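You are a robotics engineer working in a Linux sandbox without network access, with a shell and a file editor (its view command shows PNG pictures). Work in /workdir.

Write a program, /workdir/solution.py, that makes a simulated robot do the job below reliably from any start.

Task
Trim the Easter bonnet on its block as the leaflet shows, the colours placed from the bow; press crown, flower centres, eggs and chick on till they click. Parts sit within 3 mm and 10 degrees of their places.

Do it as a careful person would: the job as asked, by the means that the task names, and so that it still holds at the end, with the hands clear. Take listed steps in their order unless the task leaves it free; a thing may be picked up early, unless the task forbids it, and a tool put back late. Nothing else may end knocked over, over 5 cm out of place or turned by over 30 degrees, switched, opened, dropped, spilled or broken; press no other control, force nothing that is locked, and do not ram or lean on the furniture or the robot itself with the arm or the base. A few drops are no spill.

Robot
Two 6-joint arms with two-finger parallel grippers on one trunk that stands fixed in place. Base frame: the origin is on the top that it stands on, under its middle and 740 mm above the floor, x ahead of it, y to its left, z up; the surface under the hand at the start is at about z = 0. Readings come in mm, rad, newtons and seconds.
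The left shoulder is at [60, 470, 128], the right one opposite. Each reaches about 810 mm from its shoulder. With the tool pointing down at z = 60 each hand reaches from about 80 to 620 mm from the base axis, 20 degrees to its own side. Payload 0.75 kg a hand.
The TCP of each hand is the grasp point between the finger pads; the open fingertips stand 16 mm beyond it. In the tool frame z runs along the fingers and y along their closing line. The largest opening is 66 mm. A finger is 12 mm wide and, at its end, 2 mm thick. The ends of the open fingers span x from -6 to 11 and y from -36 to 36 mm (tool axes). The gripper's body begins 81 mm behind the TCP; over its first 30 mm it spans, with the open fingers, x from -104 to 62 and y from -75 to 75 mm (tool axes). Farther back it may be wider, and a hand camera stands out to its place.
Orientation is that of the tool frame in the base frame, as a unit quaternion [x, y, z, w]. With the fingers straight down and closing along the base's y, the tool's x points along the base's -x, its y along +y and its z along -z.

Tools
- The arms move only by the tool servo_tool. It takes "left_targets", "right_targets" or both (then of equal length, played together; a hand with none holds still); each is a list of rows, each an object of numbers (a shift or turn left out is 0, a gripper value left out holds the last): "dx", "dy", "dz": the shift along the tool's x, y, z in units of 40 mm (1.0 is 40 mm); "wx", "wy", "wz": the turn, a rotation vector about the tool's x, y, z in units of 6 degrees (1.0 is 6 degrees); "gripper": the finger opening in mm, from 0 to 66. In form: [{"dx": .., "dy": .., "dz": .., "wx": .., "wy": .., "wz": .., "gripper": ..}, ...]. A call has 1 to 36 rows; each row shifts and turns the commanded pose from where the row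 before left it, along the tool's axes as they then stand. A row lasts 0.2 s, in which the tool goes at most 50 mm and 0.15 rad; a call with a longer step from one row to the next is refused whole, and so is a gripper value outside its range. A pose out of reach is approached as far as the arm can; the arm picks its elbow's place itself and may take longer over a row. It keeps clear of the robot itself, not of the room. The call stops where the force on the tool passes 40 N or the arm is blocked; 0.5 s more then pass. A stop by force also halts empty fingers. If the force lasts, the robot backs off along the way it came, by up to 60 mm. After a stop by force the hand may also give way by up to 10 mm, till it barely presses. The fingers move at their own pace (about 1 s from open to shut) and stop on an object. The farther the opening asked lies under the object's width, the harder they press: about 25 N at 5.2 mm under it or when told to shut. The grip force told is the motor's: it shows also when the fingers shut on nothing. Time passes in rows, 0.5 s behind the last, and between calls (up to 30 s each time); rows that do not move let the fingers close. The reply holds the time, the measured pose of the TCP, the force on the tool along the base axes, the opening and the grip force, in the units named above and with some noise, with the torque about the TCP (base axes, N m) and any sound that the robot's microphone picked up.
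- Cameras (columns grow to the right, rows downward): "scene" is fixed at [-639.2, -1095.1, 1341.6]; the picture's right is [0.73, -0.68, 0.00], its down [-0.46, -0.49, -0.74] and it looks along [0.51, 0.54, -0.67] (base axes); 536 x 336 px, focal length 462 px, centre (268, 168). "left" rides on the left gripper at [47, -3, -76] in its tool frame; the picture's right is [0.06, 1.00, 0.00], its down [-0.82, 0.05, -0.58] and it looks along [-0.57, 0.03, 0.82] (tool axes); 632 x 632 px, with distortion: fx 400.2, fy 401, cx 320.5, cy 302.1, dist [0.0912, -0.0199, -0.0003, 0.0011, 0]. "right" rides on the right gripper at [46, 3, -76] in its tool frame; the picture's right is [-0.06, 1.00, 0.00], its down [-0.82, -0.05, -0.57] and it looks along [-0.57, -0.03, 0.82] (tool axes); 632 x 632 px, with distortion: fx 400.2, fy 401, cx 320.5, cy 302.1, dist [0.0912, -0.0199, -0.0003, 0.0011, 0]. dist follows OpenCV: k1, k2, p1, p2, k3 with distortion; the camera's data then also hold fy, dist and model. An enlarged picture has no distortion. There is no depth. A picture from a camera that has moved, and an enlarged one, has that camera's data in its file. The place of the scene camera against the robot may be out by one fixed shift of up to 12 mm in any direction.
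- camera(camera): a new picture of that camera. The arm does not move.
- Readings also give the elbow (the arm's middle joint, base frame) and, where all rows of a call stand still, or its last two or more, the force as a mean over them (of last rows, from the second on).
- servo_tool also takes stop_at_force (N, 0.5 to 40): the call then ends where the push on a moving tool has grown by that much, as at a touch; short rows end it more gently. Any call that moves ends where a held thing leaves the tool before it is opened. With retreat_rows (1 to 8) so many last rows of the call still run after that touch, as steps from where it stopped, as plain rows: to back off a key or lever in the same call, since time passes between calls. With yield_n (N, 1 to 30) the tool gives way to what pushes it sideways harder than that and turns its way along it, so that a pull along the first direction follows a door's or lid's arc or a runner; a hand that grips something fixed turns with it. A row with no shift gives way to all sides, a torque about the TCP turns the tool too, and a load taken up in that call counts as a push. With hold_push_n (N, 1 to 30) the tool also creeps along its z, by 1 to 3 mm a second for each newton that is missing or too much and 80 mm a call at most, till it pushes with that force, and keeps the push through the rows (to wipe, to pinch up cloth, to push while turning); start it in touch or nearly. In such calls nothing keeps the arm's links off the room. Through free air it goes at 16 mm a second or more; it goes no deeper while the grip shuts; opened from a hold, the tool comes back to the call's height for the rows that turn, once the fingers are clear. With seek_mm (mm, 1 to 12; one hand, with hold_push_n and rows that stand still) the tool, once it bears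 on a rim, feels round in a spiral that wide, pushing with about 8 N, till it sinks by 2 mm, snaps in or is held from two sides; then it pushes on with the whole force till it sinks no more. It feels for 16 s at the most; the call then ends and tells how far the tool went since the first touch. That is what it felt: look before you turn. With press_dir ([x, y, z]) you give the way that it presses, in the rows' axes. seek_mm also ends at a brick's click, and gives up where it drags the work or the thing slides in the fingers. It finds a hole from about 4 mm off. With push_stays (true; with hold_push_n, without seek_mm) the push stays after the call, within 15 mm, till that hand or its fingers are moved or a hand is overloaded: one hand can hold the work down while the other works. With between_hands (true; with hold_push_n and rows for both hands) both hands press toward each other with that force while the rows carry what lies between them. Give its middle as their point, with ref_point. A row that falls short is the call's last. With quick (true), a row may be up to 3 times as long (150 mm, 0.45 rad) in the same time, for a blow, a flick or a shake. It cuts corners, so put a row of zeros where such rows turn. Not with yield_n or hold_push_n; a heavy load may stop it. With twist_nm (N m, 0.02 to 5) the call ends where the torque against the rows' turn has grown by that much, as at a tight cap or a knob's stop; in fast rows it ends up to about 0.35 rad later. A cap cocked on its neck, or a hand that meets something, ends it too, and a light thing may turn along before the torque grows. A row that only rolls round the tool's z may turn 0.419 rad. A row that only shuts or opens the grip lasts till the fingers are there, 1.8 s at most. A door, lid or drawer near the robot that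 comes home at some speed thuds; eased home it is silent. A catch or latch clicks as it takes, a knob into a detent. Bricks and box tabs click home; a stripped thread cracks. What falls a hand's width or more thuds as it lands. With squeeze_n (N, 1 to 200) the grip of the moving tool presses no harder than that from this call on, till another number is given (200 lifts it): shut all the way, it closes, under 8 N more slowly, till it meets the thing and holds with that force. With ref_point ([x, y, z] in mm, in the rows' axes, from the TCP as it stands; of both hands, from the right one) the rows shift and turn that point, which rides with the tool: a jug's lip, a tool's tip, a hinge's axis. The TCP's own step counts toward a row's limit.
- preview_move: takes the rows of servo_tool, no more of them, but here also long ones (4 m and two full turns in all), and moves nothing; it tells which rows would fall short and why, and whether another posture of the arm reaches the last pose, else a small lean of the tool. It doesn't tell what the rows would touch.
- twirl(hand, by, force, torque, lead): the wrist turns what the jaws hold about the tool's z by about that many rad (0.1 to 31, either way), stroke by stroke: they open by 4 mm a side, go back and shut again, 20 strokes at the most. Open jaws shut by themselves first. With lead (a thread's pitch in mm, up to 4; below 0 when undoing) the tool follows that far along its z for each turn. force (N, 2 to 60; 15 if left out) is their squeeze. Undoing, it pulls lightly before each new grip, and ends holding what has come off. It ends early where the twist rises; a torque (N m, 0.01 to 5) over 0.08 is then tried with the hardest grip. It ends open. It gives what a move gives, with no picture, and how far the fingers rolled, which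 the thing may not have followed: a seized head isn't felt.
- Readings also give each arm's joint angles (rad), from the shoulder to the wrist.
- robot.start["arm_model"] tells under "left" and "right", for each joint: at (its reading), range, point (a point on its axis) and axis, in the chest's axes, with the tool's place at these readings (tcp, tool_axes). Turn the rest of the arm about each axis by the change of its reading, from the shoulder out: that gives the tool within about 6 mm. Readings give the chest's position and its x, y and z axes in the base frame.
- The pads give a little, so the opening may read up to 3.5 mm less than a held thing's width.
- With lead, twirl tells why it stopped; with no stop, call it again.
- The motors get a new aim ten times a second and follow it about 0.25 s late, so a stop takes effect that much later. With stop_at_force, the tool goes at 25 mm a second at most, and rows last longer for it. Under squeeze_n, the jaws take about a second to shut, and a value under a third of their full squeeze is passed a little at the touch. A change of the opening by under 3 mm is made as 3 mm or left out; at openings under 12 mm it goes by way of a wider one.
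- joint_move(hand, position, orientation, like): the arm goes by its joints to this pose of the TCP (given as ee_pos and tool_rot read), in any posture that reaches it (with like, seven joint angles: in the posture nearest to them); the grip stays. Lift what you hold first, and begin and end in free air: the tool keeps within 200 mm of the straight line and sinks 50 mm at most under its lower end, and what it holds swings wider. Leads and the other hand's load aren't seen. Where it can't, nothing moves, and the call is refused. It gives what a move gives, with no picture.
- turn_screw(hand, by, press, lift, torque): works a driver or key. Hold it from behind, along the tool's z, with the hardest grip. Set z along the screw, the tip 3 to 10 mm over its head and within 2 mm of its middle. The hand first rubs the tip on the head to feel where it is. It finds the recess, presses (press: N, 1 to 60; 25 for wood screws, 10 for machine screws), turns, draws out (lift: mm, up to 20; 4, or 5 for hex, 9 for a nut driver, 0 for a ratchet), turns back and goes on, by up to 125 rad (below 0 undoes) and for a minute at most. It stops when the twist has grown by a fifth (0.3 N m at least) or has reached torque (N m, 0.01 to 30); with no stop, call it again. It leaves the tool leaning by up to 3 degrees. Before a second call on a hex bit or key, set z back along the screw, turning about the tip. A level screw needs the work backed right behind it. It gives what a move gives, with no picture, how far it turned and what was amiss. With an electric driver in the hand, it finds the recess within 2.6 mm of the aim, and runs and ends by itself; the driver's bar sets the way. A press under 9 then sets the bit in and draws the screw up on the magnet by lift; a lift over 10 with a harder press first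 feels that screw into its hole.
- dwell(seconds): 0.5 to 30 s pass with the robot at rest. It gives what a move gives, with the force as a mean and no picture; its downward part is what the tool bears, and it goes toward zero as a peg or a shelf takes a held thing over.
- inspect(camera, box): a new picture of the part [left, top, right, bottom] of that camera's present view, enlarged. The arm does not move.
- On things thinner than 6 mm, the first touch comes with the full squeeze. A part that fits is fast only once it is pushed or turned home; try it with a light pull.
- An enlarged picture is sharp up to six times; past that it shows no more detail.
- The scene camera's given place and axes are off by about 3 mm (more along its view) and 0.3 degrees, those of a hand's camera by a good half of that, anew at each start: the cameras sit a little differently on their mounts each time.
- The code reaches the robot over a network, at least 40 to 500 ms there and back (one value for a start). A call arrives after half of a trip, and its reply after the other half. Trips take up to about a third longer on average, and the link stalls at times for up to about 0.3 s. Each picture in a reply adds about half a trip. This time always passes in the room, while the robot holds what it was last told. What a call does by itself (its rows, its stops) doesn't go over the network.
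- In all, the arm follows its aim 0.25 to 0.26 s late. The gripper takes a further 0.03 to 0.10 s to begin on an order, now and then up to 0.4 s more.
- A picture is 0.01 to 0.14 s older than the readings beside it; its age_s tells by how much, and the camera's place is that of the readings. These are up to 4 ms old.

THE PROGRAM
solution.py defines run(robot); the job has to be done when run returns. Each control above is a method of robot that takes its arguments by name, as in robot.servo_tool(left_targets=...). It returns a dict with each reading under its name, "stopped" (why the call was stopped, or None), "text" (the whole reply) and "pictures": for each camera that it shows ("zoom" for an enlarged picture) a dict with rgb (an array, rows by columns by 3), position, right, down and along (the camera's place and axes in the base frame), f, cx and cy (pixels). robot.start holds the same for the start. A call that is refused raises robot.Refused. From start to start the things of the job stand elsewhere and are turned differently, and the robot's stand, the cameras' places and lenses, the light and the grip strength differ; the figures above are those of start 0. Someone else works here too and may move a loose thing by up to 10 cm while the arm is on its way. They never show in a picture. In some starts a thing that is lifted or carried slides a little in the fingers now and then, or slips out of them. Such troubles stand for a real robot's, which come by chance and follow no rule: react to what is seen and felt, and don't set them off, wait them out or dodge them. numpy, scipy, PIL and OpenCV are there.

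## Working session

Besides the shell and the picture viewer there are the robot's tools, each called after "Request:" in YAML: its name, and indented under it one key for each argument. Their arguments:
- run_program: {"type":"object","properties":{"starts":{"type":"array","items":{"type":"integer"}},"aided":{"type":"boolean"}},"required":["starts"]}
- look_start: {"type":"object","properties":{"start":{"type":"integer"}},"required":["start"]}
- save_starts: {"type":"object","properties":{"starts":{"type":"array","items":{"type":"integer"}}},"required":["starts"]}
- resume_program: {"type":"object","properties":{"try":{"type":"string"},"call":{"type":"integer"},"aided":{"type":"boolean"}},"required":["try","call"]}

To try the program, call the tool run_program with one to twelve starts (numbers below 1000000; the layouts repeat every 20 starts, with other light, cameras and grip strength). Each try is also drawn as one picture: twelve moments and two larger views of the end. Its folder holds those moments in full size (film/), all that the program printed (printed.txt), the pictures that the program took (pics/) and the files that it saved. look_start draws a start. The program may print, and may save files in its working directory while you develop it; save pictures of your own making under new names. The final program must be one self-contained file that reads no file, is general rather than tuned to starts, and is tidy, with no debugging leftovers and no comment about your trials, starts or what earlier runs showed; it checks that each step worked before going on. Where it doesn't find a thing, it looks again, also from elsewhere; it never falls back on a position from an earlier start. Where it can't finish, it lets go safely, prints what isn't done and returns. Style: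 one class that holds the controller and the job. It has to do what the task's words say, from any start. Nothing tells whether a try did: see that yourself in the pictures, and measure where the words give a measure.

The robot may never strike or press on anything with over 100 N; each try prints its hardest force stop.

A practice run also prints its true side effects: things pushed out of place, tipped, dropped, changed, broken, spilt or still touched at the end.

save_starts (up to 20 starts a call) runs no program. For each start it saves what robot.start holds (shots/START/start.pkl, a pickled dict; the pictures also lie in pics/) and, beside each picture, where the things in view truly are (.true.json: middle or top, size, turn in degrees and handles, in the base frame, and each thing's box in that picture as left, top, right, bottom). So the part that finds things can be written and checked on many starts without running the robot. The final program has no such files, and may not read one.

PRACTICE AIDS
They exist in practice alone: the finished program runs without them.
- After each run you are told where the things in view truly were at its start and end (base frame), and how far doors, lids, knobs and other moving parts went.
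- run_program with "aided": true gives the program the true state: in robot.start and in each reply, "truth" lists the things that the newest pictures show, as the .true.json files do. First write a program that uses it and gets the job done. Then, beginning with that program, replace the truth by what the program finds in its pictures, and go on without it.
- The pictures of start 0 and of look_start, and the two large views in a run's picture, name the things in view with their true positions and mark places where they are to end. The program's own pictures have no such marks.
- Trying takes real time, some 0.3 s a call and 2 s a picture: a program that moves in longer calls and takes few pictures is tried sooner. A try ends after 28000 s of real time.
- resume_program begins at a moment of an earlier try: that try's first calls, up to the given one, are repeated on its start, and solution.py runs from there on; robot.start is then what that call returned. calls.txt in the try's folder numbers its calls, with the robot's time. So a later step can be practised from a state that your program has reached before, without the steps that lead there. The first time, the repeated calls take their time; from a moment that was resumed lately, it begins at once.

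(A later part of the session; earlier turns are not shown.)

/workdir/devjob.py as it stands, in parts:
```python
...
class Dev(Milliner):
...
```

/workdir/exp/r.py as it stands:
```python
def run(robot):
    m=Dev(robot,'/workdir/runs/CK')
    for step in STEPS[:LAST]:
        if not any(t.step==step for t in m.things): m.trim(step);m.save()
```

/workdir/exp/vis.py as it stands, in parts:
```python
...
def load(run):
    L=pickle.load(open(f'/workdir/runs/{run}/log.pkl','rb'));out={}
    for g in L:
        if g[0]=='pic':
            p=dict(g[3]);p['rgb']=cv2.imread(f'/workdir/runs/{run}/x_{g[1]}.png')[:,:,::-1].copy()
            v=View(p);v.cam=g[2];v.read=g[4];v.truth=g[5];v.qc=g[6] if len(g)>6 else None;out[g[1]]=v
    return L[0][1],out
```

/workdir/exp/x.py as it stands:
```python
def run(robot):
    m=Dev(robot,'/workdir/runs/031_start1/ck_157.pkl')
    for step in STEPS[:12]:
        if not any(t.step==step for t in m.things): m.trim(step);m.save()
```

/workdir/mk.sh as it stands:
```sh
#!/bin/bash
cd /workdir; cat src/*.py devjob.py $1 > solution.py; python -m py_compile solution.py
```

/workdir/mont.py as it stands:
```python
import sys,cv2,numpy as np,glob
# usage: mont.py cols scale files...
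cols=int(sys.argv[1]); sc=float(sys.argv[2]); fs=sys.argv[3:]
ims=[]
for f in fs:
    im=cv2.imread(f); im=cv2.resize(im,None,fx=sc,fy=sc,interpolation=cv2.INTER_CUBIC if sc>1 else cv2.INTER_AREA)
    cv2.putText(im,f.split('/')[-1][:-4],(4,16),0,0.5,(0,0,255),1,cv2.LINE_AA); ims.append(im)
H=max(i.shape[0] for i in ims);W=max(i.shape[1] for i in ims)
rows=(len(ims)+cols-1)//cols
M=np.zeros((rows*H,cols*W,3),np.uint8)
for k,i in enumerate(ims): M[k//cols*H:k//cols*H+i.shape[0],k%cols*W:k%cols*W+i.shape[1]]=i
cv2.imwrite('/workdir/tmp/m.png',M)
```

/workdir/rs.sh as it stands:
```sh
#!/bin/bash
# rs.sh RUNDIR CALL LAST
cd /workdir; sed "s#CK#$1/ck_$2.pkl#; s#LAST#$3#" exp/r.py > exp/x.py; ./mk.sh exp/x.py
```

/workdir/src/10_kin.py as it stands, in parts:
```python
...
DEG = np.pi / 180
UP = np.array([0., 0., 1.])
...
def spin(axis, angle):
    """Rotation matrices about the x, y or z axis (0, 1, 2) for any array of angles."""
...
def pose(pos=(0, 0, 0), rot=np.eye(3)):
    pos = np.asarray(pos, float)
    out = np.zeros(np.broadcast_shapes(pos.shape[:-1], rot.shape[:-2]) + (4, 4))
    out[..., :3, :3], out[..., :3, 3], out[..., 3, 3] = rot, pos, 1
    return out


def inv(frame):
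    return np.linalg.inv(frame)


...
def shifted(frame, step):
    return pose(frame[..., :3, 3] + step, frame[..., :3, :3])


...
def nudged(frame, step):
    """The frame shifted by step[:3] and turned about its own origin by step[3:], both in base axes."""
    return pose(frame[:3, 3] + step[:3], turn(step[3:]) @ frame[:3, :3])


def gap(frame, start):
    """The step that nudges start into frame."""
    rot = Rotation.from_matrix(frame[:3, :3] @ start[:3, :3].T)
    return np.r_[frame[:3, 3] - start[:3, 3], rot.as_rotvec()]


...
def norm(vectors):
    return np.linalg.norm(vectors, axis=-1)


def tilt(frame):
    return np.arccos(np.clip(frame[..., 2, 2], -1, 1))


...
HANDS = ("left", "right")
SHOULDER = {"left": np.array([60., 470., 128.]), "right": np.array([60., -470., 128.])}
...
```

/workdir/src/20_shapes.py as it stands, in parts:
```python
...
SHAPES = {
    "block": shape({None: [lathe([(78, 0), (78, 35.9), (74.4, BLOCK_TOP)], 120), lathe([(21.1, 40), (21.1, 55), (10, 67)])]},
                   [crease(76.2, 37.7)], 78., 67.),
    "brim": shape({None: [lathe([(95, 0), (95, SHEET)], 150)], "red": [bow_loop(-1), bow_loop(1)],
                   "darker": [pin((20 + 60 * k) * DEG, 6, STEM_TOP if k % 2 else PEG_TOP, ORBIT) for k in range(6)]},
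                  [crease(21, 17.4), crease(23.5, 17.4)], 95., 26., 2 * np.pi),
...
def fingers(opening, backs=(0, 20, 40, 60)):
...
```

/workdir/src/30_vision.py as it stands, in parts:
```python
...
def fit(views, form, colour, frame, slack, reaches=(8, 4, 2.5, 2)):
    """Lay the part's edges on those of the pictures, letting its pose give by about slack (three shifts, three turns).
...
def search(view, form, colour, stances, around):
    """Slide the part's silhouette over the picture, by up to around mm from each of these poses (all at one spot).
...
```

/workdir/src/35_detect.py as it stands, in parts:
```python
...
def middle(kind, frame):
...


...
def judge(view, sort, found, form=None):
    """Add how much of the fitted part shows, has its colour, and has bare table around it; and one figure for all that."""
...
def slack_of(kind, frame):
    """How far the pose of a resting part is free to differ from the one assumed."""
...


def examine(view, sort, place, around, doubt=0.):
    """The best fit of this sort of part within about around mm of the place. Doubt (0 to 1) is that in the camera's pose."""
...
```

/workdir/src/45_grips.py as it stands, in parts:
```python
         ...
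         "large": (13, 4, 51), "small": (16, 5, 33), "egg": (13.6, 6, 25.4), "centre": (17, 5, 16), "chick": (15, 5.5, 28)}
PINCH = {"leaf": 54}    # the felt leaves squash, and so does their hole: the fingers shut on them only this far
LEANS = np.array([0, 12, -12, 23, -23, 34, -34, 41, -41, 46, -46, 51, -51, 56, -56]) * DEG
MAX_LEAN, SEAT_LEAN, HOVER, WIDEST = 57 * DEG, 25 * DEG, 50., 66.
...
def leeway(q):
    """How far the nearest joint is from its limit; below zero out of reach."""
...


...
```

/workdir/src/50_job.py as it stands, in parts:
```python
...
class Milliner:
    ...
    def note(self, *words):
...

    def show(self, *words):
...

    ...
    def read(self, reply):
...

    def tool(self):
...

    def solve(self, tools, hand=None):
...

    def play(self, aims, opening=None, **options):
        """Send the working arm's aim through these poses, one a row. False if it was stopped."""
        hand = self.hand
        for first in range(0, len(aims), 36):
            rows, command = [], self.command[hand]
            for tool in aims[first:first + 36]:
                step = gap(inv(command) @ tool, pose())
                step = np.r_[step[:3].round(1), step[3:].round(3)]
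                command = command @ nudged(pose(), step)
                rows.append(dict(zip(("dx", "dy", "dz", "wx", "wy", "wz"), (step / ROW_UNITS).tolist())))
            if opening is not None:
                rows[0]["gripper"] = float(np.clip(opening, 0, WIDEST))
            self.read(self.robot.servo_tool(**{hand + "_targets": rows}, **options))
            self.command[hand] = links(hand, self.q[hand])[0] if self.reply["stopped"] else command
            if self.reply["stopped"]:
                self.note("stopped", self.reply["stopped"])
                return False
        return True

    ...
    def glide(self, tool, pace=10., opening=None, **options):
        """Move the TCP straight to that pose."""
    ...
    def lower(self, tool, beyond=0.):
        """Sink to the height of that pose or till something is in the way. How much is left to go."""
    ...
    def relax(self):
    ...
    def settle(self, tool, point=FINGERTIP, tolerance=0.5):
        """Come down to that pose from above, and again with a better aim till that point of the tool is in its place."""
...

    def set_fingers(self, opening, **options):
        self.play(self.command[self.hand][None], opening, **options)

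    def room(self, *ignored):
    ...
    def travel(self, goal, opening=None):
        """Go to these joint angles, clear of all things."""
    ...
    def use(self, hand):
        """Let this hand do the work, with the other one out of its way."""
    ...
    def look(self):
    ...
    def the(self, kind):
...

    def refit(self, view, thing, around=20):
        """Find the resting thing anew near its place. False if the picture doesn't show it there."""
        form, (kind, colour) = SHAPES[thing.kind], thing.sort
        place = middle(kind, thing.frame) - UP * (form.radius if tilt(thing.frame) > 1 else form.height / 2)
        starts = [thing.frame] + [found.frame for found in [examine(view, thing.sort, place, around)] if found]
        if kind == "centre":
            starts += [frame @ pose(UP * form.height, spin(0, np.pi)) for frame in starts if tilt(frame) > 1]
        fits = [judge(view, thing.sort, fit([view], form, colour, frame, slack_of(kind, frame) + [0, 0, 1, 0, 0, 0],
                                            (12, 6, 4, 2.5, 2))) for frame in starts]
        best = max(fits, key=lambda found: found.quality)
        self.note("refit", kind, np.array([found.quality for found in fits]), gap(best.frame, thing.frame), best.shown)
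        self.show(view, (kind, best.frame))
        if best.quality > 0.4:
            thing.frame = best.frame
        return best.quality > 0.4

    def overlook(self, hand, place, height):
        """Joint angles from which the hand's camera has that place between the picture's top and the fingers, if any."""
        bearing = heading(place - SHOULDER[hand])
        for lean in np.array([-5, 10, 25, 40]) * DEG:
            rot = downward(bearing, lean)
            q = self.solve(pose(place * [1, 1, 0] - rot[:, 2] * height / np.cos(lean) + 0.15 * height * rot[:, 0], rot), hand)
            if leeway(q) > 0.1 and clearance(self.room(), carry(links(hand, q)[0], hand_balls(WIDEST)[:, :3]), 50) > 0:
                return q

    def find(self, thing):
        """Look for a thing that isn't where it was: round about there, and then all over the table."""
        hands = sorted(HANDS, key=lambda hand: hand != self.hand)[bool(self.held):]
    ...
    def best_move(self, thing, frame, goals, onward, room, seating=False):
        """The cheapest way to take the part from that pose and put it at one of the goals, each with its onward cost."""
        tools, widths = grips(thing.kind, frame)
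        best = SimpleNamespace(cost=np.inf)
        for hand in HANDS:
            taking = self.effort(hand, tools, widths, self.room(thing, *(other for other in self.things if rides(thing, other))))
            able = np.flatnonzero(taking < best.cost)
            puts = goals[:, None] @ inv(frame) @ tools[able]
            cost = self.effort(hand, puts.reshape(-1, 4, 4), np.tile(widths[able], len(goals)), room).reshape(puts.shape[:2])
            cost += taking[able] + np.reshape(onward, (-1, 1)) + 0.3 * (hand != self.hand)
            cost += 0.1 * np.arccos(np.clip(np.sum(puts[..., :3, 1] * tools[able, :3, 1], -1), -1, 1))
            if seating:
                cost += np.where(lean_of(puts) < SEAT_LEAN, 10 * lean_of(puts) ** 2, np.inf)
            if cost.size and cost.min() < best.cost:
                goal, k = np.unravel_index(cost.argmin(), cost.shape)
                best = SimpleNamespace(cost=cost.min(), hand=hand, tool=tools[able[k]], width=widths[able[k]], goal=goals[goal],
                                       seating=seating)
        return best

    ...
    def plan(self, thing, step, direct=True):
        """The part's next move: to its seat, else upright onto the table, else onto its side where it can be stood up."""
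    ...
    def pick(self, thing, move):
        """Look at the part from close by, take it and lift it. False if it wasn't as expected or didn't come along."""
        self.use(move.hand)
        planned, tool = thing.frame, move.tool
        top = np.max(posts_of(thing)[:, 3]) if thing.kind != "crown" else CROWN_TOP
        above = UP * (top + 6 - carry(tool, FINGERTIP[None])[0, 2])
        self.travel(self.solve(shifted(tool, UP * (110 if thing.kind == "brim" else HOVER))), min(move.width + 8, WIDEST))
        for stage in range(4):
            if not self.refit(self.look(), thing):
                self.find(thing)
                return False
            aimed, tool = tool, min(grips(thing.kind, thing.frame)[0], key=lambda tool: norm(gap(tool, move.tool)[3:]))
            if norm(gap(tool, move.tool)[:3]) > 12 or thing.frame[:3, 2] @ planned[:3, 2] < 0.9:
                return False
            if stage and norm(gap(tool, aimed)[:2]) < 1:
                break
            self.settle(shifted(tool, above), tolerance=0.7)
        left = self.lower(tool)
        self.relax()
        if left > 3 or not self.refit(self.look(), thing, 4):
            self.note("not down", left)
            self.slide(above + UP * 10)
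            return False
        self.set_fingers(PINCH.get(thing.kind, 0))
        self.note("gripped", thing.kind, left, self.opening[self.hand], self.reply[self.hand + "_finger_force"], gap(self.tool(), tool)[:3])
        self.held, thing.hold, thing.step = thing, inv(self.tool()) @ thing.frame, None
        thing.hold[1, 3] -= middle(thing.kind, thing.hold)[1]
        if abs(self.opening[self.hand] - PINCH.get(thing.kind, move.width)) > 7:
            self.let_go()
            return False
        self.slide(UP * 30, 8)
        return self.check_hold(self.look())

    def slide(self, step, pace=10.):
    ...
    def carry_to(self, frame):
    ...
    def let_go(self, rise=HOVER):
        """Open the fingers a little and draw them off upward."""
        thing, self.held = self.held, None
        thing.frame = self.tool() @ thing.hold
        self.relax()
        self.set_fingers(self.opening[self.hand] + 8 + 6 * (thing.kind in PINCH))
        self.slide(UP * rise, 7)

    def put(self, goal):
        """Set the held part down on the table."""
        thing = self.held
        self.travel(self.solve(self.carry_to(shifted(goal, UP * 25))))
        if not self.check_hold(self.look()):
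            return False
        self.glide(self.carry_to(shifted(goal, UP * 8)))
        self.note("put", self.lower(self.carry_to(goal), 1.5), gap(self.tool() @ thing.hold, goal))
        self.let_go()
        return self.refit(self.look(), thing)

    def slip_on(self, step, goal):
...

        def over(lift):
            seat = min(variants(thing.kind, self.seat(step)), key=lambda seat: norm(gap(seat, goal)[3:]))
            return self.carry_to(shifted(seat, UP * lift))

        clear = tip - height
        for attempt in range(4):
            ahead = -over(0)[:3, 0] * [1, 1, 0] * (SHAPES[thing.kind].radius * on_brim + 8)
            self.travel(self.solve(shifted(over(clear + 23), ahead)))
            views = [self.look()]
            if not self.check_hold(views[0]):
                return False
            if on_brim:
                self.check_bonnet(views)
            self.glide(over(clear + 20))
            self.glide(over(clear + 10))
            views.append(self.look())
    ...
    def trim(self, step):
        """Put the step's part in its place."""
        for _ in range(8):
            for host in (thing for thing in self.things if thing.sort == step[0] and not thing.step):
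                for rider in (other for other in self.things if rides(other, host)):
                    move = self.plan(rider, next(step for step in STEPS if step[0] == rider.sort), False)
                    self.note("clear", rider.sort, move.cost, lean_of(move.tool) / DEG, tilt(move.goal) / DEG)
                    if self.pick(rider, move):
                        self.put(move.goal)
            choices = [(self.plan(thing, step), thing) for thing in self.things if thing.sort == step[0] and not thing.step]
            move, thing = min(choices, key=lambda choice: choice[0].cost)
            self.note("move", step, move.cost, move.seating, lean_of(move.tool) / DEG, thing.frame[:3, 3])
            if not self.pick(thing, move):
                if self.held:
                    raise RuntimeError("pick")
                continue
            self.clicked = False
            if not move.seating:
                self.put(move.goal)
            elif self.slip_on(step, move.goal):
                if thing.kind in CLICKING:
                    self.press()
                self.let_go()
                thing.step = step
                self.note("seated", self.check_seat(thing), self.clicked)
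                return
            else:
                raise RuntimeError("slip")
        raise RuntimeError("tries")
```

View /workdir/tmp/m.png

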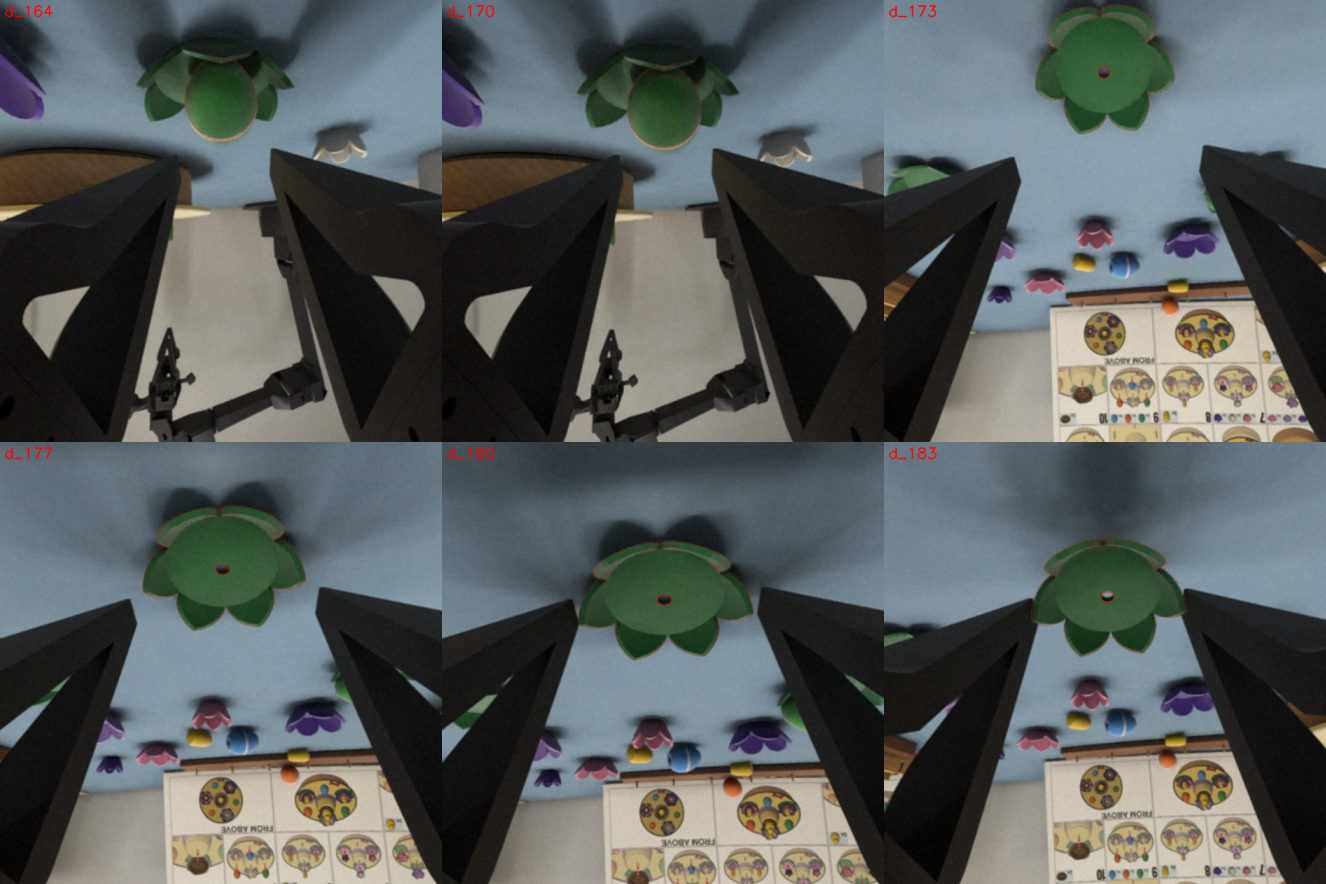

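```bash
cd /workdir; python - <<'E'
s=open('src/50_job.py').read()
s=s.replace('''    def play(self, aims''','''    def near(self, tool):
        """Joint angles for that pose, with the tool leaning outward as much as it takes to reach it."""
        axis = np.cross(tool[:3, 3] - SHOULDER[self.hand], UP)
        q = self.solve(np.array([nudged(tool, np.r_[0, 0, 0, axis / norm(axis) * lean * DEG]) for lean in range(0, 30, 3)]))
        return q[np.argmax(np.minimum(leeway(q), 0.04))]

    def play(self, aims''')
s=s.replace("self.travel(self.solve(shifted(over(clear + 23), ahead)))","self.travel(self.near(shifted(over(clear + 23), ahead)))")
s=s.replace("self.travel(self.solve(shifted(tool, UP * (110","self.travel(self.near(shifted(tool, UP * (110")
s=s.replace("self.travel(self.solve(self.carry_to(shifted(goal, UP * 25))))","self.travel(self.near(self.carry_to(shifted(goal, UP * 25))))")
a=s.index("    def refit");b=s.index("    def overlook")
s=s[:a]+'''    def refit(self, view, thing, around=20):
        """Find the resting thing anew within around mm of its place; at 0, turned as it was. False if it isn't seen there."""
        form, (kind, colour) = SHAPES[thing.kind], thing.sort
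        place = middle(kind, thing.frame) - UP * (form.radius if tilt(thing.frame) > 1 else form.height / 2)
        starts = [thing.frame] + [found.frame for found in [around and examine(view, thing.sort, place, around)] if found]
        if kind == "centre" and around:
            starts += [frame @ pose(UP * form.height, spin(0, np.pi)) for frame in starts]
        slacks = [slack_of(kind, frame) + [0, 0, 1, 0, 0, 0] if around else [4, 4, 2, 0.02, 0.02, 0.05] for frame in starts]
        fits = [judge(view, thing.sort, fit([view], form, colour, frame, slack, (12, 6, 4, 2.5, 2))) for frame, slack in zip(starts, slacks)]
        best = max(fits, key=lambda found: found.quality)
        self.note("refit", kind, np.array([found.quality for found in fits]), gap(best.frame, thing.frame) * [1, 1, 1, 57, 57, 57], best.shown, round(tilt(best.frame) / DEG))
        self.show(view, (kind, best.frame))
        if best.quality > 0.3:
            thing.frame = best.frame
        return best.quality > 0.3

    def inspect(self, thing):
        """Look at the thing from close above, where it shows which way round it lies."""
        place = middle(thing.kind, thing.frame)
        for hand in sorted(HANDS, key=lambda hand: norm(place - SHOULDER[hand]) + 120 * (hand != self.hand)):
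            for height in (70, 110):
                if (q := self.overlook(hand, place, height)) is not None:
                    self.use(hand)
                    self.travel(q, WIDEST)
                    return self.refit(self.look(), thing) or self.find(thing)

'''+s[b:]
s=s.replace('''            if not self.refit(self.look(), thing):
                self.find(thing)
                return False
            aimed''','''            if not self.refit(self.look(), thing, 20 * (stage == 0 and tilt(thing.frame) < 1)):
                self.inspect(thing)
                return False
            aimed''')
s=s.replace("not self.refit(self.look(), thing, 4)","not self.refit(self.look(), thing, 0)")
s=s.replace('''            able = np.flatnonzero(taking < best.cost)''','''            taking += 2 * (np.abs((tools[:, :3, 2] - 0.47 * tools[:, :3, 0]) @ frame[:3, 2]) > 0.95) * (tilt(frame) > 1)
            able = np.flatnonzero(taking < best.cost)''')
s=s.replace('''                    move = self.plan(rider''','''                    self.inspect(rider)
                    move = self.plan(rider''')
s=s.replace('''            self.note("move", step''','''            if tilt(thing.frame) > 1:
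                self.inspect(thing)
                move = self.plan(thing, step)
            self.note("move", step''')
open('src/50_job.py','w').write(s)
E
./rs.sh 031_start1 157 12
```

```text
(no output)
```

Request:
resume_program:
  try: "031_start1"
  call: 157
  aided: true

```text
start 1: the program crashed; ended at 383 s after 30 calls; force stops 0; side effects: none; picture: runs/035_start1/film.png
truly, at the start (base frame, mm): wooden hat block middle [333.0, 22.0, 34.0], turned -109.0 degrees; bonnet brim middle [273.0, 273.0, 13.0], turned 158.0 degrees; lilac hatband middle [484.0, 201.0, 7.0], turned 101.0 degrees; yarn nest middle [496.0, 314.0, 7.0], turned 171.0 degrees; felt leaf ring middle [232.0, -133.0, 6.0], turned -94.0 degrees; large pink flower middle [404.0, -320.0, 9.0], turned -6.0 degrees; small purple flower middle [444.0, -392.0, 9.0], turned 35.0 degrees; felt leaf ring middle [215.0, -341.0, 6.0], turned -99.0 degrees; large lilac flower middle [292.0, -342.0, 9.0], turned 165.0 degrees; small white flower middle [154.0, -62.0, 9.0], turned -121.0 degrees; felt leaf ring middle [141.0, -223.0, 6.0], turned 149.0 degrees; large purple flower middle [307.0, -158.0, 9.0], turned -5.0 degrees; small pink flower middle [283.0, -244.0, 9.0], turned -179.0 degrees; bonnet crown middle [480.0, 63.0, 26.0], turned -98.0 degrees; felt chick middle [480.0, 393.0, 12.0], turned 7.0 degrees; flower centre middle [419.0, 244.0, 8.0], turned -168.0 degrees
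truly, at the end (base frame, mm): wooden hat block middle [333.0, 22.0, 34.0], turned -109.0 degrees; bonnet brim middle [333.0, 22.0, 53.0], turned 92.0 degrees; lilac hatband middle [333.0, 22.0, 50.0], turned 98.0 degrees; yarn nest middle [496.0, 314.0, 7.0], turned 171.0 degrees; felt leaf ring middle [230.0, -133.0, 6.0], turned -92.0 degrees; large pink flower middle [404.0, -320.0, 9.0], turned -6.0 degrees; small purple flower middle [444.0, -392.0, 9.0], turned 35.0 degrees; felt leaf ring middle [215.0, -341.0, 6.0], turned -99.0 degrees; large lilac flower middle [292.0, -342.0, 9.0], turned 165.0 degrees; small white flower middle [154.0, -62.0, 9.0], turned -121.0 degrees; felt leaf ring middle [142.0, -220.0, 6.0], turned 149.0 degrees; large purple flower middle [307.0, -158.0, 9.0], turned -5.0 degrees; small pink flower middle [283.0, -244.0, 9.0], turned -179.0 degrees; bonnet crown middle [333.0, 22.0, 70.0], turned -98.0 degrees; felt chick middle [480.0, 393.0, 12.0], turned 7.0 degrees; flower centre middle [419.0, 244.0, 8.0], turned -168.0 degrees
[161 334s r] refit egg [0.81 0.8 ] [ 0.14 -0.56  0.29  0.41 -0.62 -0.47] 1.0 91
[161 334s r] plan [  inf 13.85]
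[161 334s r] clear ('egg', 'lime') 13.85 41.0 0.0
[164 347s r] refit egg [0.82] [-0.06  0.41 -0.09 -0.48 -0.08 -0.05] 1.0 90
[168 355s r] settled 2 [ 0.44  0.34 -0.18]
[169 355s r] refit egg [0.81] [ 0.08 -0.38 -0.33  0.01 -0.03  0.07] 1.0 90
[173 359s r] refit egg [0.24] [ 0.8  -1.79  2.12 -0.67 -0.09 -0.4 ] 0.96 90
[173 359s r] not down -0.83
[174 362s r] move (('leaf', 'green'), 80) 6.27 True 23.0 [ 143.05 -224.33   -0.5 ]
[177 370s r] refit leaf [0.77 0.77] [-0.07 -0.22  0.77 -0.34  0.21  0.22] 1.0 0
[180 376s r] settled 1 [0.52 0.42 0.28]
[181 376s r] refit leaf [0.76] [ 0.3  -0.04 -0.41 -0.01  0.07 -0.17] 0.99 0
[184 379s r] refit leaf [0.66] [-0.15 -0.33  0.24 -0.1  -0.09 -0.03] 0.97 0
  [185] TEXT ['stopped in row 1 (right hand): the held thing left the tool; the commanded pose is now the measured one'] []
[185 381s r] stopped stopped in row 1 (right hand): the held thing left the tool; the commanded pose is now the measured one
[185 381s r] gripped leaf 0.37 54.2 0.1 [-0.95  1.55 -0.03]
[187 383s r] hold 0.05 0.4 [ 1.19  0.06  0.19  0.    3.04 -3.17] 53.5
Traceback (most recent call last):
  File "solution.py", line 1537, in run
    if not any(t.step==step for t in m.things): m.trim(step);m.save()
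                                                ~~~~~~^^^^^^
  File "solution.py", line 1481, in trim
    raise RuntimeError("pick")
RuntimeError: pick
```

```bash
cd /workdir/runs/035_start1; python ../../mont.py 3 0.7 d_161.jpg d_169.jpg d_173.jpg d_181.jpg d_184.jpg d_187.jpg
```

```text
(no output)
```

View /workdir/tmp/m.png

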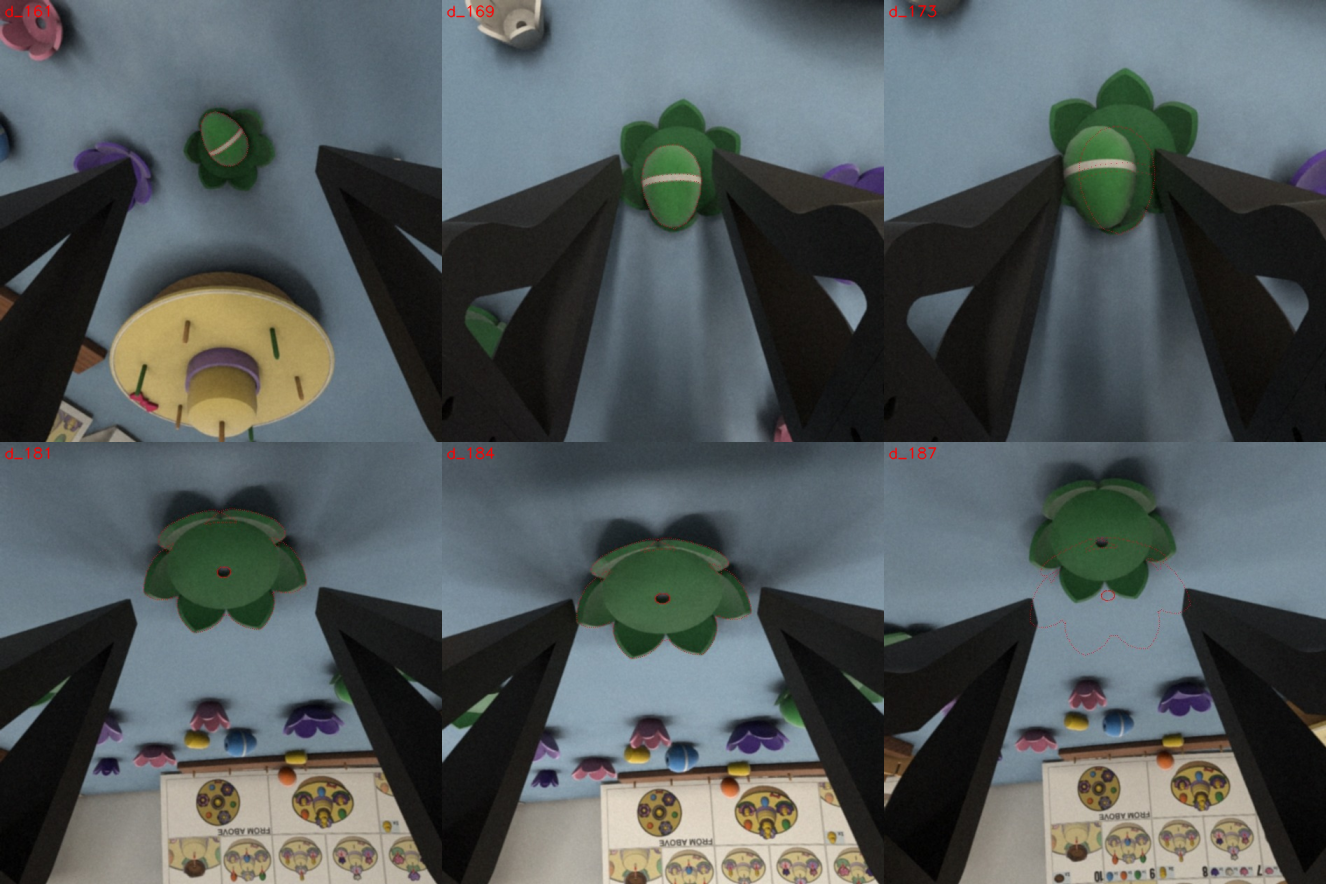

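```bash
cd /workdir; python - <<'E'
s=open('src/50_job.py').read()
a=s.index("    def refit");b=s.index("    def inspect")
s=s[:a]+'''    def refit(self, view, thing, turned=True):
        """Find the resting thing anew near its place, turned in any way or as it was. False if it isn't seen there."""
        form, (kind, colour) = SHAPES[thing.kind], thing.sort
        place = middle(kind, thing.frame) - UP * (form.radius if tilt(thing.frame) > 1 else form.height / 2)
        if turned:
            starts = [thing.frame] + [found.frame for found in [examine(view, thing.sort, place, 20)] if found]
            starts += [frame @ pose(UP * form.height, spin(0, np.pi)) for frame in starts if kind == "centre"]
        else:
            starts = [thing.frame, search(view, form, colour, [thing.frame], 8)[0][1]]
        slacks = [slack_of(kind, frame) + [0, 0, 1, 0, 0, 0] if turned else [4, 4, 2, 0.02, 0.02, 0.05] for frame in starts]
        fits = [judge(view, thing.sort, fit([view], form, colour, frame, slack, (12, 6, 4, 2.5, 2)))
                for frame, slack in zip(starts, slacks)]
        best = max(fits, key=lambda found: found.quality)
        self.note("refit", kind, np.array([found.quality for found in fits]), gap(best.frame, thing.frame) * [1, 1, 1, 57, 57, 57], best.shown, round(tilt(best.frame) / DEG))
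        self.show(view, (kind, best.frame))
        if best.quality > 0.3:
            thing.frame = best.frame
        return best.quality > 0.3

'''+s[b:]
s=s.replace("20 * (stage == 0 and tilt(thing.frame) < 1))","stage == 0 and tilt(thing.frame) < 1)")
s=s.replace("not self.refit(self.look(), thing, 0)","not self.refit(self.look(), thing, False)")
s=s.replace('''        self.play(self.command[self.hand][None], opening, **options)
''','''        """Open or shut the fingers. A soft part that gives way between them can stop the call, so it is repeated."""
        for _ in range(4):
            if self.play(self.command[self.hand][None], opening):
                break
''').replace("def set_fingers(self, opening, **options)","def set_fingers(self, opening)")
s=s.replace("self.opening[self.hand] + 8 + 6 * (thing.kind in PINCH)","max(self.opening[self.hand] + 8, WIDEST * (thing.kind in PINCH))")
open('src/50_job.py','w').write(s)
s=open('src/45_grips.py').read()
s=s.replace('PINCH = {"leaf": 54}','PINCH = {"leaf": 48}')
open('src/45_grips.py','w').write(s)
E
./rs.sh 031_start1 157 12
```

```text
(no output)
```

Request:
resume_program:
  try: "031_start1"
  call: 157
  aided: true

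```text
start 1: the program crashed; ended at 395 s after 35 calls; force stops 0; side effects: none; picture: runs/036_start1/film.png
truly, at the start (base frame, mm): wooden hat block middle [333.0, 22.0, 34.0], turned -109.0 degrees; bonnet brim middle [273.0, 273.0, 13.0], turned 158.0 degrees; lilac hatband middle [484.0, 201.0, 7.0], turned 101.0 degrees; yarn nest middle [496.0, 314.0, 7.0], turned 171.0 degrees; felt leaf ring middle [232.0, -133.0, 6.0], turned -94.0 degrees; large pink flower middle [404.0, -320.0, 9.0], turned -6.0 degrees; small purple flower middle [444.0, -392.0, 9.0], turned 35.0 degrees; felt leaf ring middle [215.0, -341.0, 6.0], turned -99.0 degrees; large lilac flower middle [292.0, -342.0, 9.0], turned 165.0 degrees; small white flower middle [154.0, -62.0, 9.0], turned -121.0 degrees; felt leaf ring middle [141.0, -223.0, 6.0], turned 149.0 degrees; large purple flower middle [307.0, -158.0, 9.0], turned -5.0 degrees; small pink flower middle [283.0, -244.0, 9.0], turned -179.0 degrees; bonnet crown middle [480.0, 63.0, 26.0], turned -98.0 degrees; felt chick middle [480.0, 393.0, 12.0], turned 7.0 degrees; flower centre middle [419.0, 244.0, 8.0], turned -168.0 degrees
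truly, at the end (base frame, mm): bonnet brim middle [333.0, 22.0, 53.0], turned 92.0 degrees; lilac hatband middle [333.0, 22.0, 50.0], turned 98.0 degrees; yarn nest middle [496.0, 314.0, 7.0], turned 171.0 degrees; felt leaf ring middle [232.0, -134.0, 6.0], turned -94.0 degrees; large pink flower middle [404.0, -320.0, 9.0], turned -6.0 degrees; small purple flower middle [444.0, -392.0, 9.0], turned 35.0 degrees; large lilac flower middle [292.0, -342.0, 9.0], turned 165.0 degrees; small white flower middle [154.0, -62.0, 9.0], turned -121.0 degrees; felt leaf ring middle [142.0, -220.0, 6.0], turned 149.0 degrees; large purple flower middle [307.0, -158.0, 9.0], turned -5.0 degrees; small pink flower middle [283.0, -244.0, 9.0], turned -179.0 degrees; bonnet crown middle [333.0, 22.0, 70.0], turned -98.0 degrees; felt chick middle [480.0, 393.0, 12.0], turned 7.0 degrees; flower centre middle [419.0, 244.0, 8.0], turned -168.0 degrees; blue felt egg middle [357.0, -219.0, 12.0], turned 133.0 degrees; flower centre middle [354.0, -265.0, 8.0], turned -40.0 degrees
[161 333s r] refit egg [0.83 0.82] [-0.15 -0.44  0.26  0.39 -1.18 -0.28] 1.0 91
[161 333s r] plan [  inf 13.83]
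[161 333s r] clear ('egg', 'lime') 13.83 41.0 0.0
[164 346s r] refit egg [0.8 0.8] [ 0.08  0.33  0.03 -0.43 -0.08 -0.24] 1.0 90
[167 351s r] settled 1 [0.06 0.61 0.37]
[168 351s r] refit egg [0.78 0.79] [ 0.26 -0.03 -0.4   0.02  0.08 -0.11] 1.0 90
[171 355s r] refit egg [0.76 0.58] [-1.17 -0.44 -0.01 -0.31 -0.06  2.58] 1.0 90
[172 356s r] gripped egg 0.73 13.3 33.2 [-0.55 -0.27  0.66]
[175 362s r] move (('leaf', 'green'), 80) 6.27 True 23.0 [ 143.05 -224.33   -0.5 ]
[177 369s r] refit leaf [0.78 0.77] [ 0.17 -0.26  0.61 -0.24  0.18  0.25] 1.0 0
[182 380s r] settled 3 [-0.67 -0.56 -0.5 ]
[183 380s r] refit leaf [0.73 0.73] [-0.03 -0.15  0.12 -0.15  0.15 -0.06] 1.0 0
[186 383s r] refit leaf [0.65 0.65] [-0.14 -0.22 -0.21  0.03  0.07 -0.08] 0.97 0
  [187] TEXT ['stopped in row 1 (right hand): the held thing left the tool; the commanded pose is now the measured one'] []
[187 385s r] stopped stopped in row 1 (right hand): the held thing left the tool; the commanded pose is now the measured one
[188 386s r] gripped leaf -0.09 48.6 2.9 [1.33 0.03 0.12]
  [189] TEXT ['stopped in row 2 (right hand): the held thing left the tool; the commanded pose is now the measured one'] []
[189 387s r] stopped stopped in row 2 (right hand): the held thing left the tool; the commanded pose is now the measured one
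[190 387s r] hold 0.25 0.89 [ 1.59  0.14 -0.21  0.07  1.3   0.32] 47.9
[192 395s r] hold 0.0 0.0 [-0.21 -0.36 -0.11  0.07 -0.15  0.07] 47.9
Traceback (most recent call last):
  File "solution.py", line 1543, in run
    if not any(t.step==step for t in m.things): m.trim(step);m.save()
                                                ~~~~~~^^^^^^
  File "solution.py", line 1500, in trim
    raise RuntimeError("slip")
RuntimeError: slip
```

```bash
cd /workdir/runs/036_start1; python ../../mont.py 3 0.7 d_171.jpg d_186.jpg d_190.jpg; ls pics | tail -12 | tr '\n' ' '; sed -n 185,192p calls.txt | cut -c1-420
```

```text
208_right.json 208_right.png 215_right.json 215_right.png 221_right.json 221_right.png 225_right.json 225_right.png 229_right.json 229_right.png 231_right.json 231_right.png 185 383.4 s servo_tool
186 383.5 s camera
187 384.7 s servo_tool
188 386.0 s servo_tool
189 387.3 s servo_tool
190 387.3 s camera
191 395.4 s servo_tool
192 395.4 s camera
```

View /workdir/tmp/m.png

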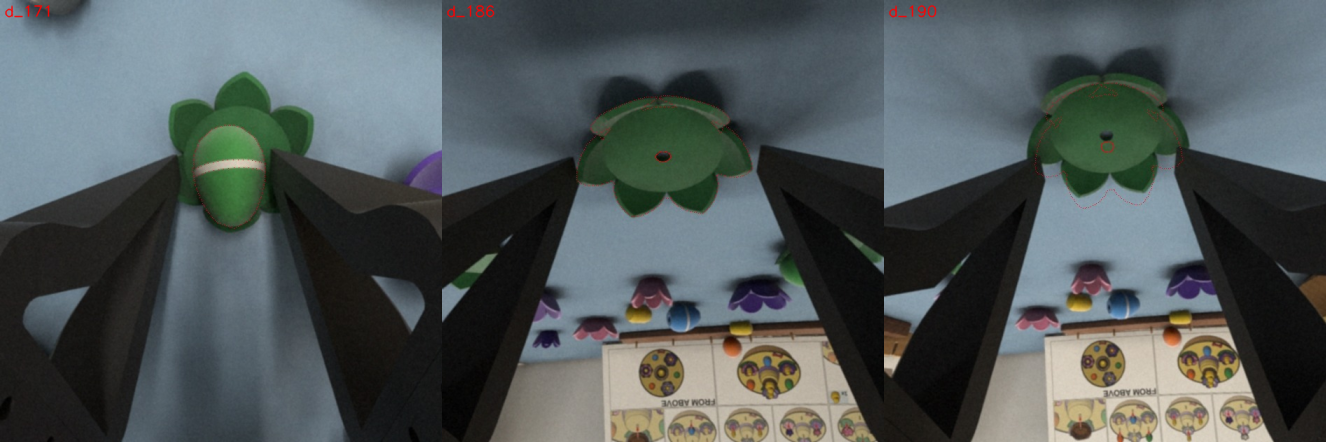

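```bash
cd /workdir; cat > exp/e23.py <<'E'
def run(robot):
    global LEANS
    m=Dev(robot,'/workdir/runs/031_start1/ck_157.pkl')
    LEANS=LEANS[:3]
    near=lambda k,p: min([t for t in m.things if t.kind==k],key=lambda t:norm(t.frame[:2,3]-p))
    for t,sqs in ((near('leaf',(142,-220)),(1,2,3,4,6)),(near('egg',(357,-219)),(1,2,3,5,8,14)),(near('centre',(354,-265)),(3,8,200)),(m.the('nest'),(2,4,8,200)),(m.the('chick'),(2,4,8,14,200))):
        if tilt(t.frame)>1: m.inspect(t)
        mv=m.best_move(t,t.frame,t.frame[None],0,m.room(t))
        print('TEST',t.sort,mv.cost,mv.width,tilt(t.frame)/DEG)
        m.use(mv.hand);rel=inv(t.frame)@mv.tool
        m.travel(m.solve(shifted(mv.tool,UP*50)),min(66,mv.width+8));m.refit(m.look(),t,False)
        m.settle(shifted(t.frame@rel,UP*22));m.refit(m.look(),t,False);m.settle(shifted(t.frame@rel,UP*22))
        m.lower(t.frame@rel);m.relax();low=m.tool()
        for sq in sqs:
            log=[]
            ok=m.play(m.command[m.hand][None],0,squeeze_n=sq);log.append((ok,m.opening[m.hand],m.reply[m.hand+'_finger_force']))
            for k in range(2):
                ok=m.play(np.repeat(m.command[m.hand][None],5,0));log.append((ok,m.opening[m.hand],m.reply[m.hand+'_finger_force']))
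            ok=m.slide(UP*12,6);log.append((ok,m.opening[m.hand],m.reply[m.hand+'_finger_force']))
            m.show(m.look());print('SQ',sq,m.robot.n,log)
            m.glide(shifted(low,UP*3),6);m.lower(low);m.relax()
            if sq==sqs[0] and t.kind=='leaf' or sq==sqs[-1]: m.set_fingers(min(66,mv.width+8))
        m.slide(UP*50,8)
E
./mk.sh exp/e23.py
```

```text
(no output)
```

Request:
resume_program:
  try: "031_start1"
  call: 157
  aided: true

```text
start 1: the program ran to its end; ended at 716 s after 267 calls; force stops 0; side effects: none; picture: runs/037_start1/film.png
truly, at the start (base frame, mm): wooden hat block middle [333.0, 22.0, 34.0], turned -109.0 degrees; bonnet brim middle [273.0, 273.0, 13.0], turned 158.0 degrees; lilac hatband middle [484.0, 201.0, 7.0], turned 101.0 degrees; yarn nest middle [496.0, 314.0, 7.0], turned 171.0 degrees; felt leaf ring middle [232.0, -133.0, 6.0], turned -94.0 degrees; large pink flower middle [404.0, -320.0, 9.0], turned -6.0 degrees; small purple flower middle [444.0, -392.0, 9.0], turned 35.0 degrees; felt leaf ring middle [215.0, -341.0, 6.0], turned -99.0 degrees; large lilac flower middle [292.0, -342.0, 9.0], turned 165.0 degrees; small white flower middle [154.0, -62.0, 9.0], turned -121.0 degrees; felt leaf ring middle [141.0, -223.0, 6.0], turned 149.0 degrees; large purple flower middle [307.0, -158.0, 9.0], turned -5.0 degrees; small pink flower middle [283.0, -244.0, 9.0], turned -179.0 degrees; bonnet crown middle [480.0, 63.0, 26.0], turned -98.0 degrees; felt chick middle [480.0, 393.0, 12.0], turned 7.0 degrees; flower centre middle [419.0, 244.0, 8.0], turned -168.0 degrees
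truly, at the end (base frame, mm): bonnet brim middle [333.0, 22.0, 53.0], turned 92.0 degrees; lilac hatband middle [333.0, 22.0, 50.0], turned 98.0 degrees; yarn nest middle [496.0, 312.0, 7.0], turned 171.0 degrees; felt leaf ring middle [232.0, -133.0, 6.0], turned -94.0 degrees; large pink flower middle [404.0, -320.0, 9.0], turned -6.0 degrees; small purple flower middle [444.0, -392.0, 9.0], turned 35.0 degrees; felt leaf ring middle [215.0, -341.0, 6.0], turned -99.0 degrees; large lilac flower middle [292.0, -342.0, 9.0], turned 165.0 degrees; small white flower middle [154.0, -62.0, 9.0], turned -121.0 degrees; felt leaf ring middle [140.0, -223.0, 6.0], turned 149.0 degrees; large purple flower middle [307.0, -158.0, 9.0], turned -5.0 degrees; small pink flower middle [283.0, -244.0, 9.0], turned -179.0 degrees; bonnet crown middle [333.0, 22.0, 70.0], turned -98.0 degrees; felt chick middle [481.0, 392.0, 12.0], turned 7.0 degrees; flower centre middle [419.0, 244.0, 8.0], turned -168.0 degrees; blue felt egg middle [356.0, -221.0, 12.0], turned 131.0 degrees
 4.5), (True, 19.2, 4.6), (True, 19.2, 4.4), (True, 19.2, 4.7)]
SQ 5 256 [(True, 19.2, 4.4), (True, 19.2, 4.0), (True, 19.2, 4.3), (True, 19.2, 4.3)]
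SQ 8 264 [(True, 18.5, 5.1), (True, 18.5, 5.6), (True, 18.5, 6.0), (True, 18.5, 5.5)]
SQ 14 272 [(True, 16.4, 11.7), (True, 16.1, 12.1), (True, 16.1, 12.1), (True, 16.1, 11.9)]
[279 492s r] refit centre [0.91 0.89 0.69 0.67] [-0.42 -0.38 -1.61 -2.64  8.7  -0.6 ] 1.0 78
TEST ('centre', 'gold') 1.4157754986024869 24.0 77.96589084708694
[281 499s r] refit centre [0.92 0.92] [ 0.52 -0.5  -1.63  0.75 -0.84 -2.73] 1.0 79
[286 509s r] settled 3 [-0.    0.57  0.41]
[287 509s r] refit centre [0.83 0.84] [ 0.22 -0.27  0.05  0.32 -0.48 -1.06] 1.0 80
[292 519s r] settled 3 [ 0.49 -0.22  0.43]
SQ 3 299 [(True, 25.9, 3.3), (True, 25.9, 3.7), (True, 25.9, 3.8), (True, 25.9, 3.8)]
SQ 8 307 [(True, 25.9, 6.2), (True, 25.9, 5.9), (True, 25.9, 6.3), (True, 25.9, 6.0)]
SQ 200 315 [(True, 25.2, 30.8), (True, 25.2, 31.0), (True, 25.2, 31.0), (True, 25.2, 30.6)]
TEST ('nest', 'brown') 1.7958737569824579 45.0 0.7815114027034521
[323 570s l] refit nest [0.9 0.9] [ 0.02 -0.24  2.01  0.04  0.27 -0.45] 1.0 1
[326 575s l] settled 1 [ 0.28  0.23 -0.57]
[327 575s l] refit nest [0.91 0.91] [ 0.11 -0.3   0.53 -0.04  0.35 -0.01] 1.0 1
[330 581s l] settled 1 [-0.05  0.28 -1.05]
SQ 2 337 [(True, 44.1, 3.7), (True, 44.1, 3.9), (True, 44.1, 4.3), (True, 44.1, 4.0)]
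SQ 4 345 [(True, 44.1, 4.1), (True, 44.1, 3.5), (True, 44.1, 3.8), (True, 44.1, 3.7)]
SQ 8 353 [(True, 43.8, 8.5), (True, 43.8, 8.7), (True, 43.8, 8.8), (True, 43.8, 8.2)]
SQ 200 361 [(True, 43.0, 32.4), (True, 43.0, 32.4), (True, 43.0, 32.6), (True, 43.0, 32.4)]
[369 638s l] refit chick [0.82 0.81] [-0.27  0.14  1.68  0.33  3.33  0.77] 1.0 97
TEST ('chick', 'gold') 1.1394866570554778 28.0 96.85918054292837
[371 644s l] refit chick [0.7  0.71] [ 0.85  0.23 -0.41 -0.   -0.19 -0.46] 1.0 97
[375 652s l] settled 2 [ 0.36  0.14 -0.48]
[376 652s l] refit chick [0.67 0.68] [ 0.34  0.22  0.06  0.03  0.04 -0.  ] 1.0 97
[379 657s l] settled 1 [ 0.45  0.15 -0.1 ]
SQ 2 387 [(True, 23.4, 0.7), (True, 23.4, 0.9), (True, 23.4, 1.1), (True, 23.4, 1.3)]
SQ 4 395 [(True, 19.9, 1.5), (True, 19.9, 5.1), (True, 19.9, 4.2), (True, 19.9, 4.8)]
SQ 8 403 [(True, 19.6, 6.6), (True, 19.2, 5.9), (True, 19.2, 5.9), (True, 19.2, 5.6)]
SQ 14 411 [(True, 17.1, 12.6), (True, 16.8, 12.0), (True, 16.8, 12.2), (True, 16.8, 12.4)]
SQ 200 419 [(True, 14.3, 31.9), (True, 14.3, 31.9), (True, 14.3, 31.7), (True, 14.3, 32.2)]
```

```bash
cd /workdir; grep -E "TEST|SQ|TEXT" runs/037_start1/printed.txt | cut -c1-170
```

```text
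TEST ('leaf', 'green') 1.8420252581498708 60.0 0.527853820740594
SQ 1 175 [(True, 57.4, 1.1), (True, 57.4, 1.3), (True, 57.4, 1.5), (True, 57.4, 1.1)]
SQ 2 184 [(True, 53.5, 1.6), (True, 49.3, 1.6), (True, 49.3, 1.7), (True, 49.3, 1.7)]
SQ 3 192 [(True, 45.1, 2.2), (True, 45.1, 2.2), (True, 45.1, 2.6), (True, 45.1, 2.5)]
SQ 4 200 [(True, 45.1, 3.1), (True, 45.1, 2.4), (True, 45.1, 2.7), (True, 45.1, 2.9)]
SQ 6 208 [(True, 42.7, 3.4), (True, 42.7, 3.7), (True, 42.7, 3.6), (True, 42.7, 3.5)]
TEST ('egg', 'blue') 1.2410302894164973 25.4 97.186381756355
SQ 1 232 [(True, 22.8, 0.8), (True, 22.8, 1.0), (True, 22.8, 0.8), (True, 22.8, 0.4)]
SQ 2 240 [(True, 18.5, 10.0), (True, 19.2, 4.3), (True, 19.2, 4.1), (True, 19.2, 4.8)]
SQ 3 248 [(True, 19.2, 4.5), (True, 19.2, 4.6), (True, 19.2, 4.4), (True, 19.2, 4.7)]
SQ 5 256 [(True, 19.2, 4.4), (True, 19.2, 4.0), (True, 19.2, 4.3), (True, 19.2, 4.3)]
SQ 8 264 [(True, 18.5, 5.1), (True, 18.5, 5.6), (True, 18.5, 6.0), (True, 18.5, 5.5)]
SQ 14 272 [(True, 16.4, 11.7), (True, 16.1, 12.1), (True, 16.1, 12.1), (True, 16.1, 11.9)]
TEST ('centre', 'gold') 1.4157754986024869 24.0 77.96589084708694
SQ 3 299 [(True, 25.9, 3.3), (True, 25.9, 3.7), (True, 25.9, 3.8), (True, 25.9, 3.8)]
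SQ 8 307 [(True, 25.9, 6.2), (True, 25.9, 5.9), (True, 25.9, 6.3), (True, 25.9, 6.0)]
SQ 200 315 [(True, 25.2, 30.8), (True, 25.2, 31.0), (True, 25.2, 31.0), (True, 25.2, 30.6)]
TEST ('nest', 'brown') 1.7958737569824579 45.0 0.7815114027034521
SQ 2 337 [(True, 44.1, 3.7), (True, 44.1, 3.9), (True, 44.1, 4.3), (True, 44.1, 4.0)]
SQ 4 345 [(True, 44.1, 4.1), (True, 44.1, 3.5), (True, 44.1, 3.8), (True, 44.1, 3.7)]
SQ 8 353 [(True, 43.8, 8.5), (True, 43.8, 8.7), (True, 43.8, 8.8), (True, 43.8, 8.2)]
SQ 200 361 [(True, 43.0, 32.4), (True, 43.0, 32.4), (True, 43.0, 32.6), (True, 43.0, 32.4)]
TEST ('chick', 'gold') 1.1394866570554778 28.0 96.85918054292837
SQ 2 387 [(True, 23.4, 0.7), (True, 23.4, 0.9), (True, 23.4, 1.1), (True, 23.4, 1.3)]
SQ 4 395 [(True, 19.9, 1.5), (True, 19.9, 5.1), (True, 19.9, 4.2), (True, 19.9, 4.8)]
SQ 8 403 [(True, 19.6, 6.6), (True, 19.2, 5.9), (True, 19.2, 5.9), (True, 19.2, 5.6)]
SQ 14 411 [(True, 17.1, 12.6), (True, 16.8, 12.0), (True, 16.8, 12.2), (True, 16.8, 12.4)]
SQ 200 419 [(True, 14.3, 31.9), (True, 14.3, 31.9), (True, 14.3, 31.7), (True, 14.3, 32.2)]
```

```bash
cd /workdir/runs/037_start1; python - <<'E'
import pickle,cv2,numpy as np,glob,sys,types
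ims=[]
for n in (175,184,192,200,232,240,264,272,299,315,337,361,387,395,411,419):
    d=pickle.load(open(f'v_{n}.pkl','rb'));im=cv2.imdecode(d['png'],1)[:,:,::-1][90:360,170:470].copy()
    im=np.uint8(np.clip(im*1.4,0,255));cv2.putText(im,f"{n} {d['opening'][d['hand']]}",(4,16),0,.5,(0,0,255),1);ims.append(im)
cv2.imwrite('/workdir/tmp/m.png',np.vstack([np.hstack(ims[k:k+4]) for k in (0,4,8,12)]))
E
```

```text
(no output)
```

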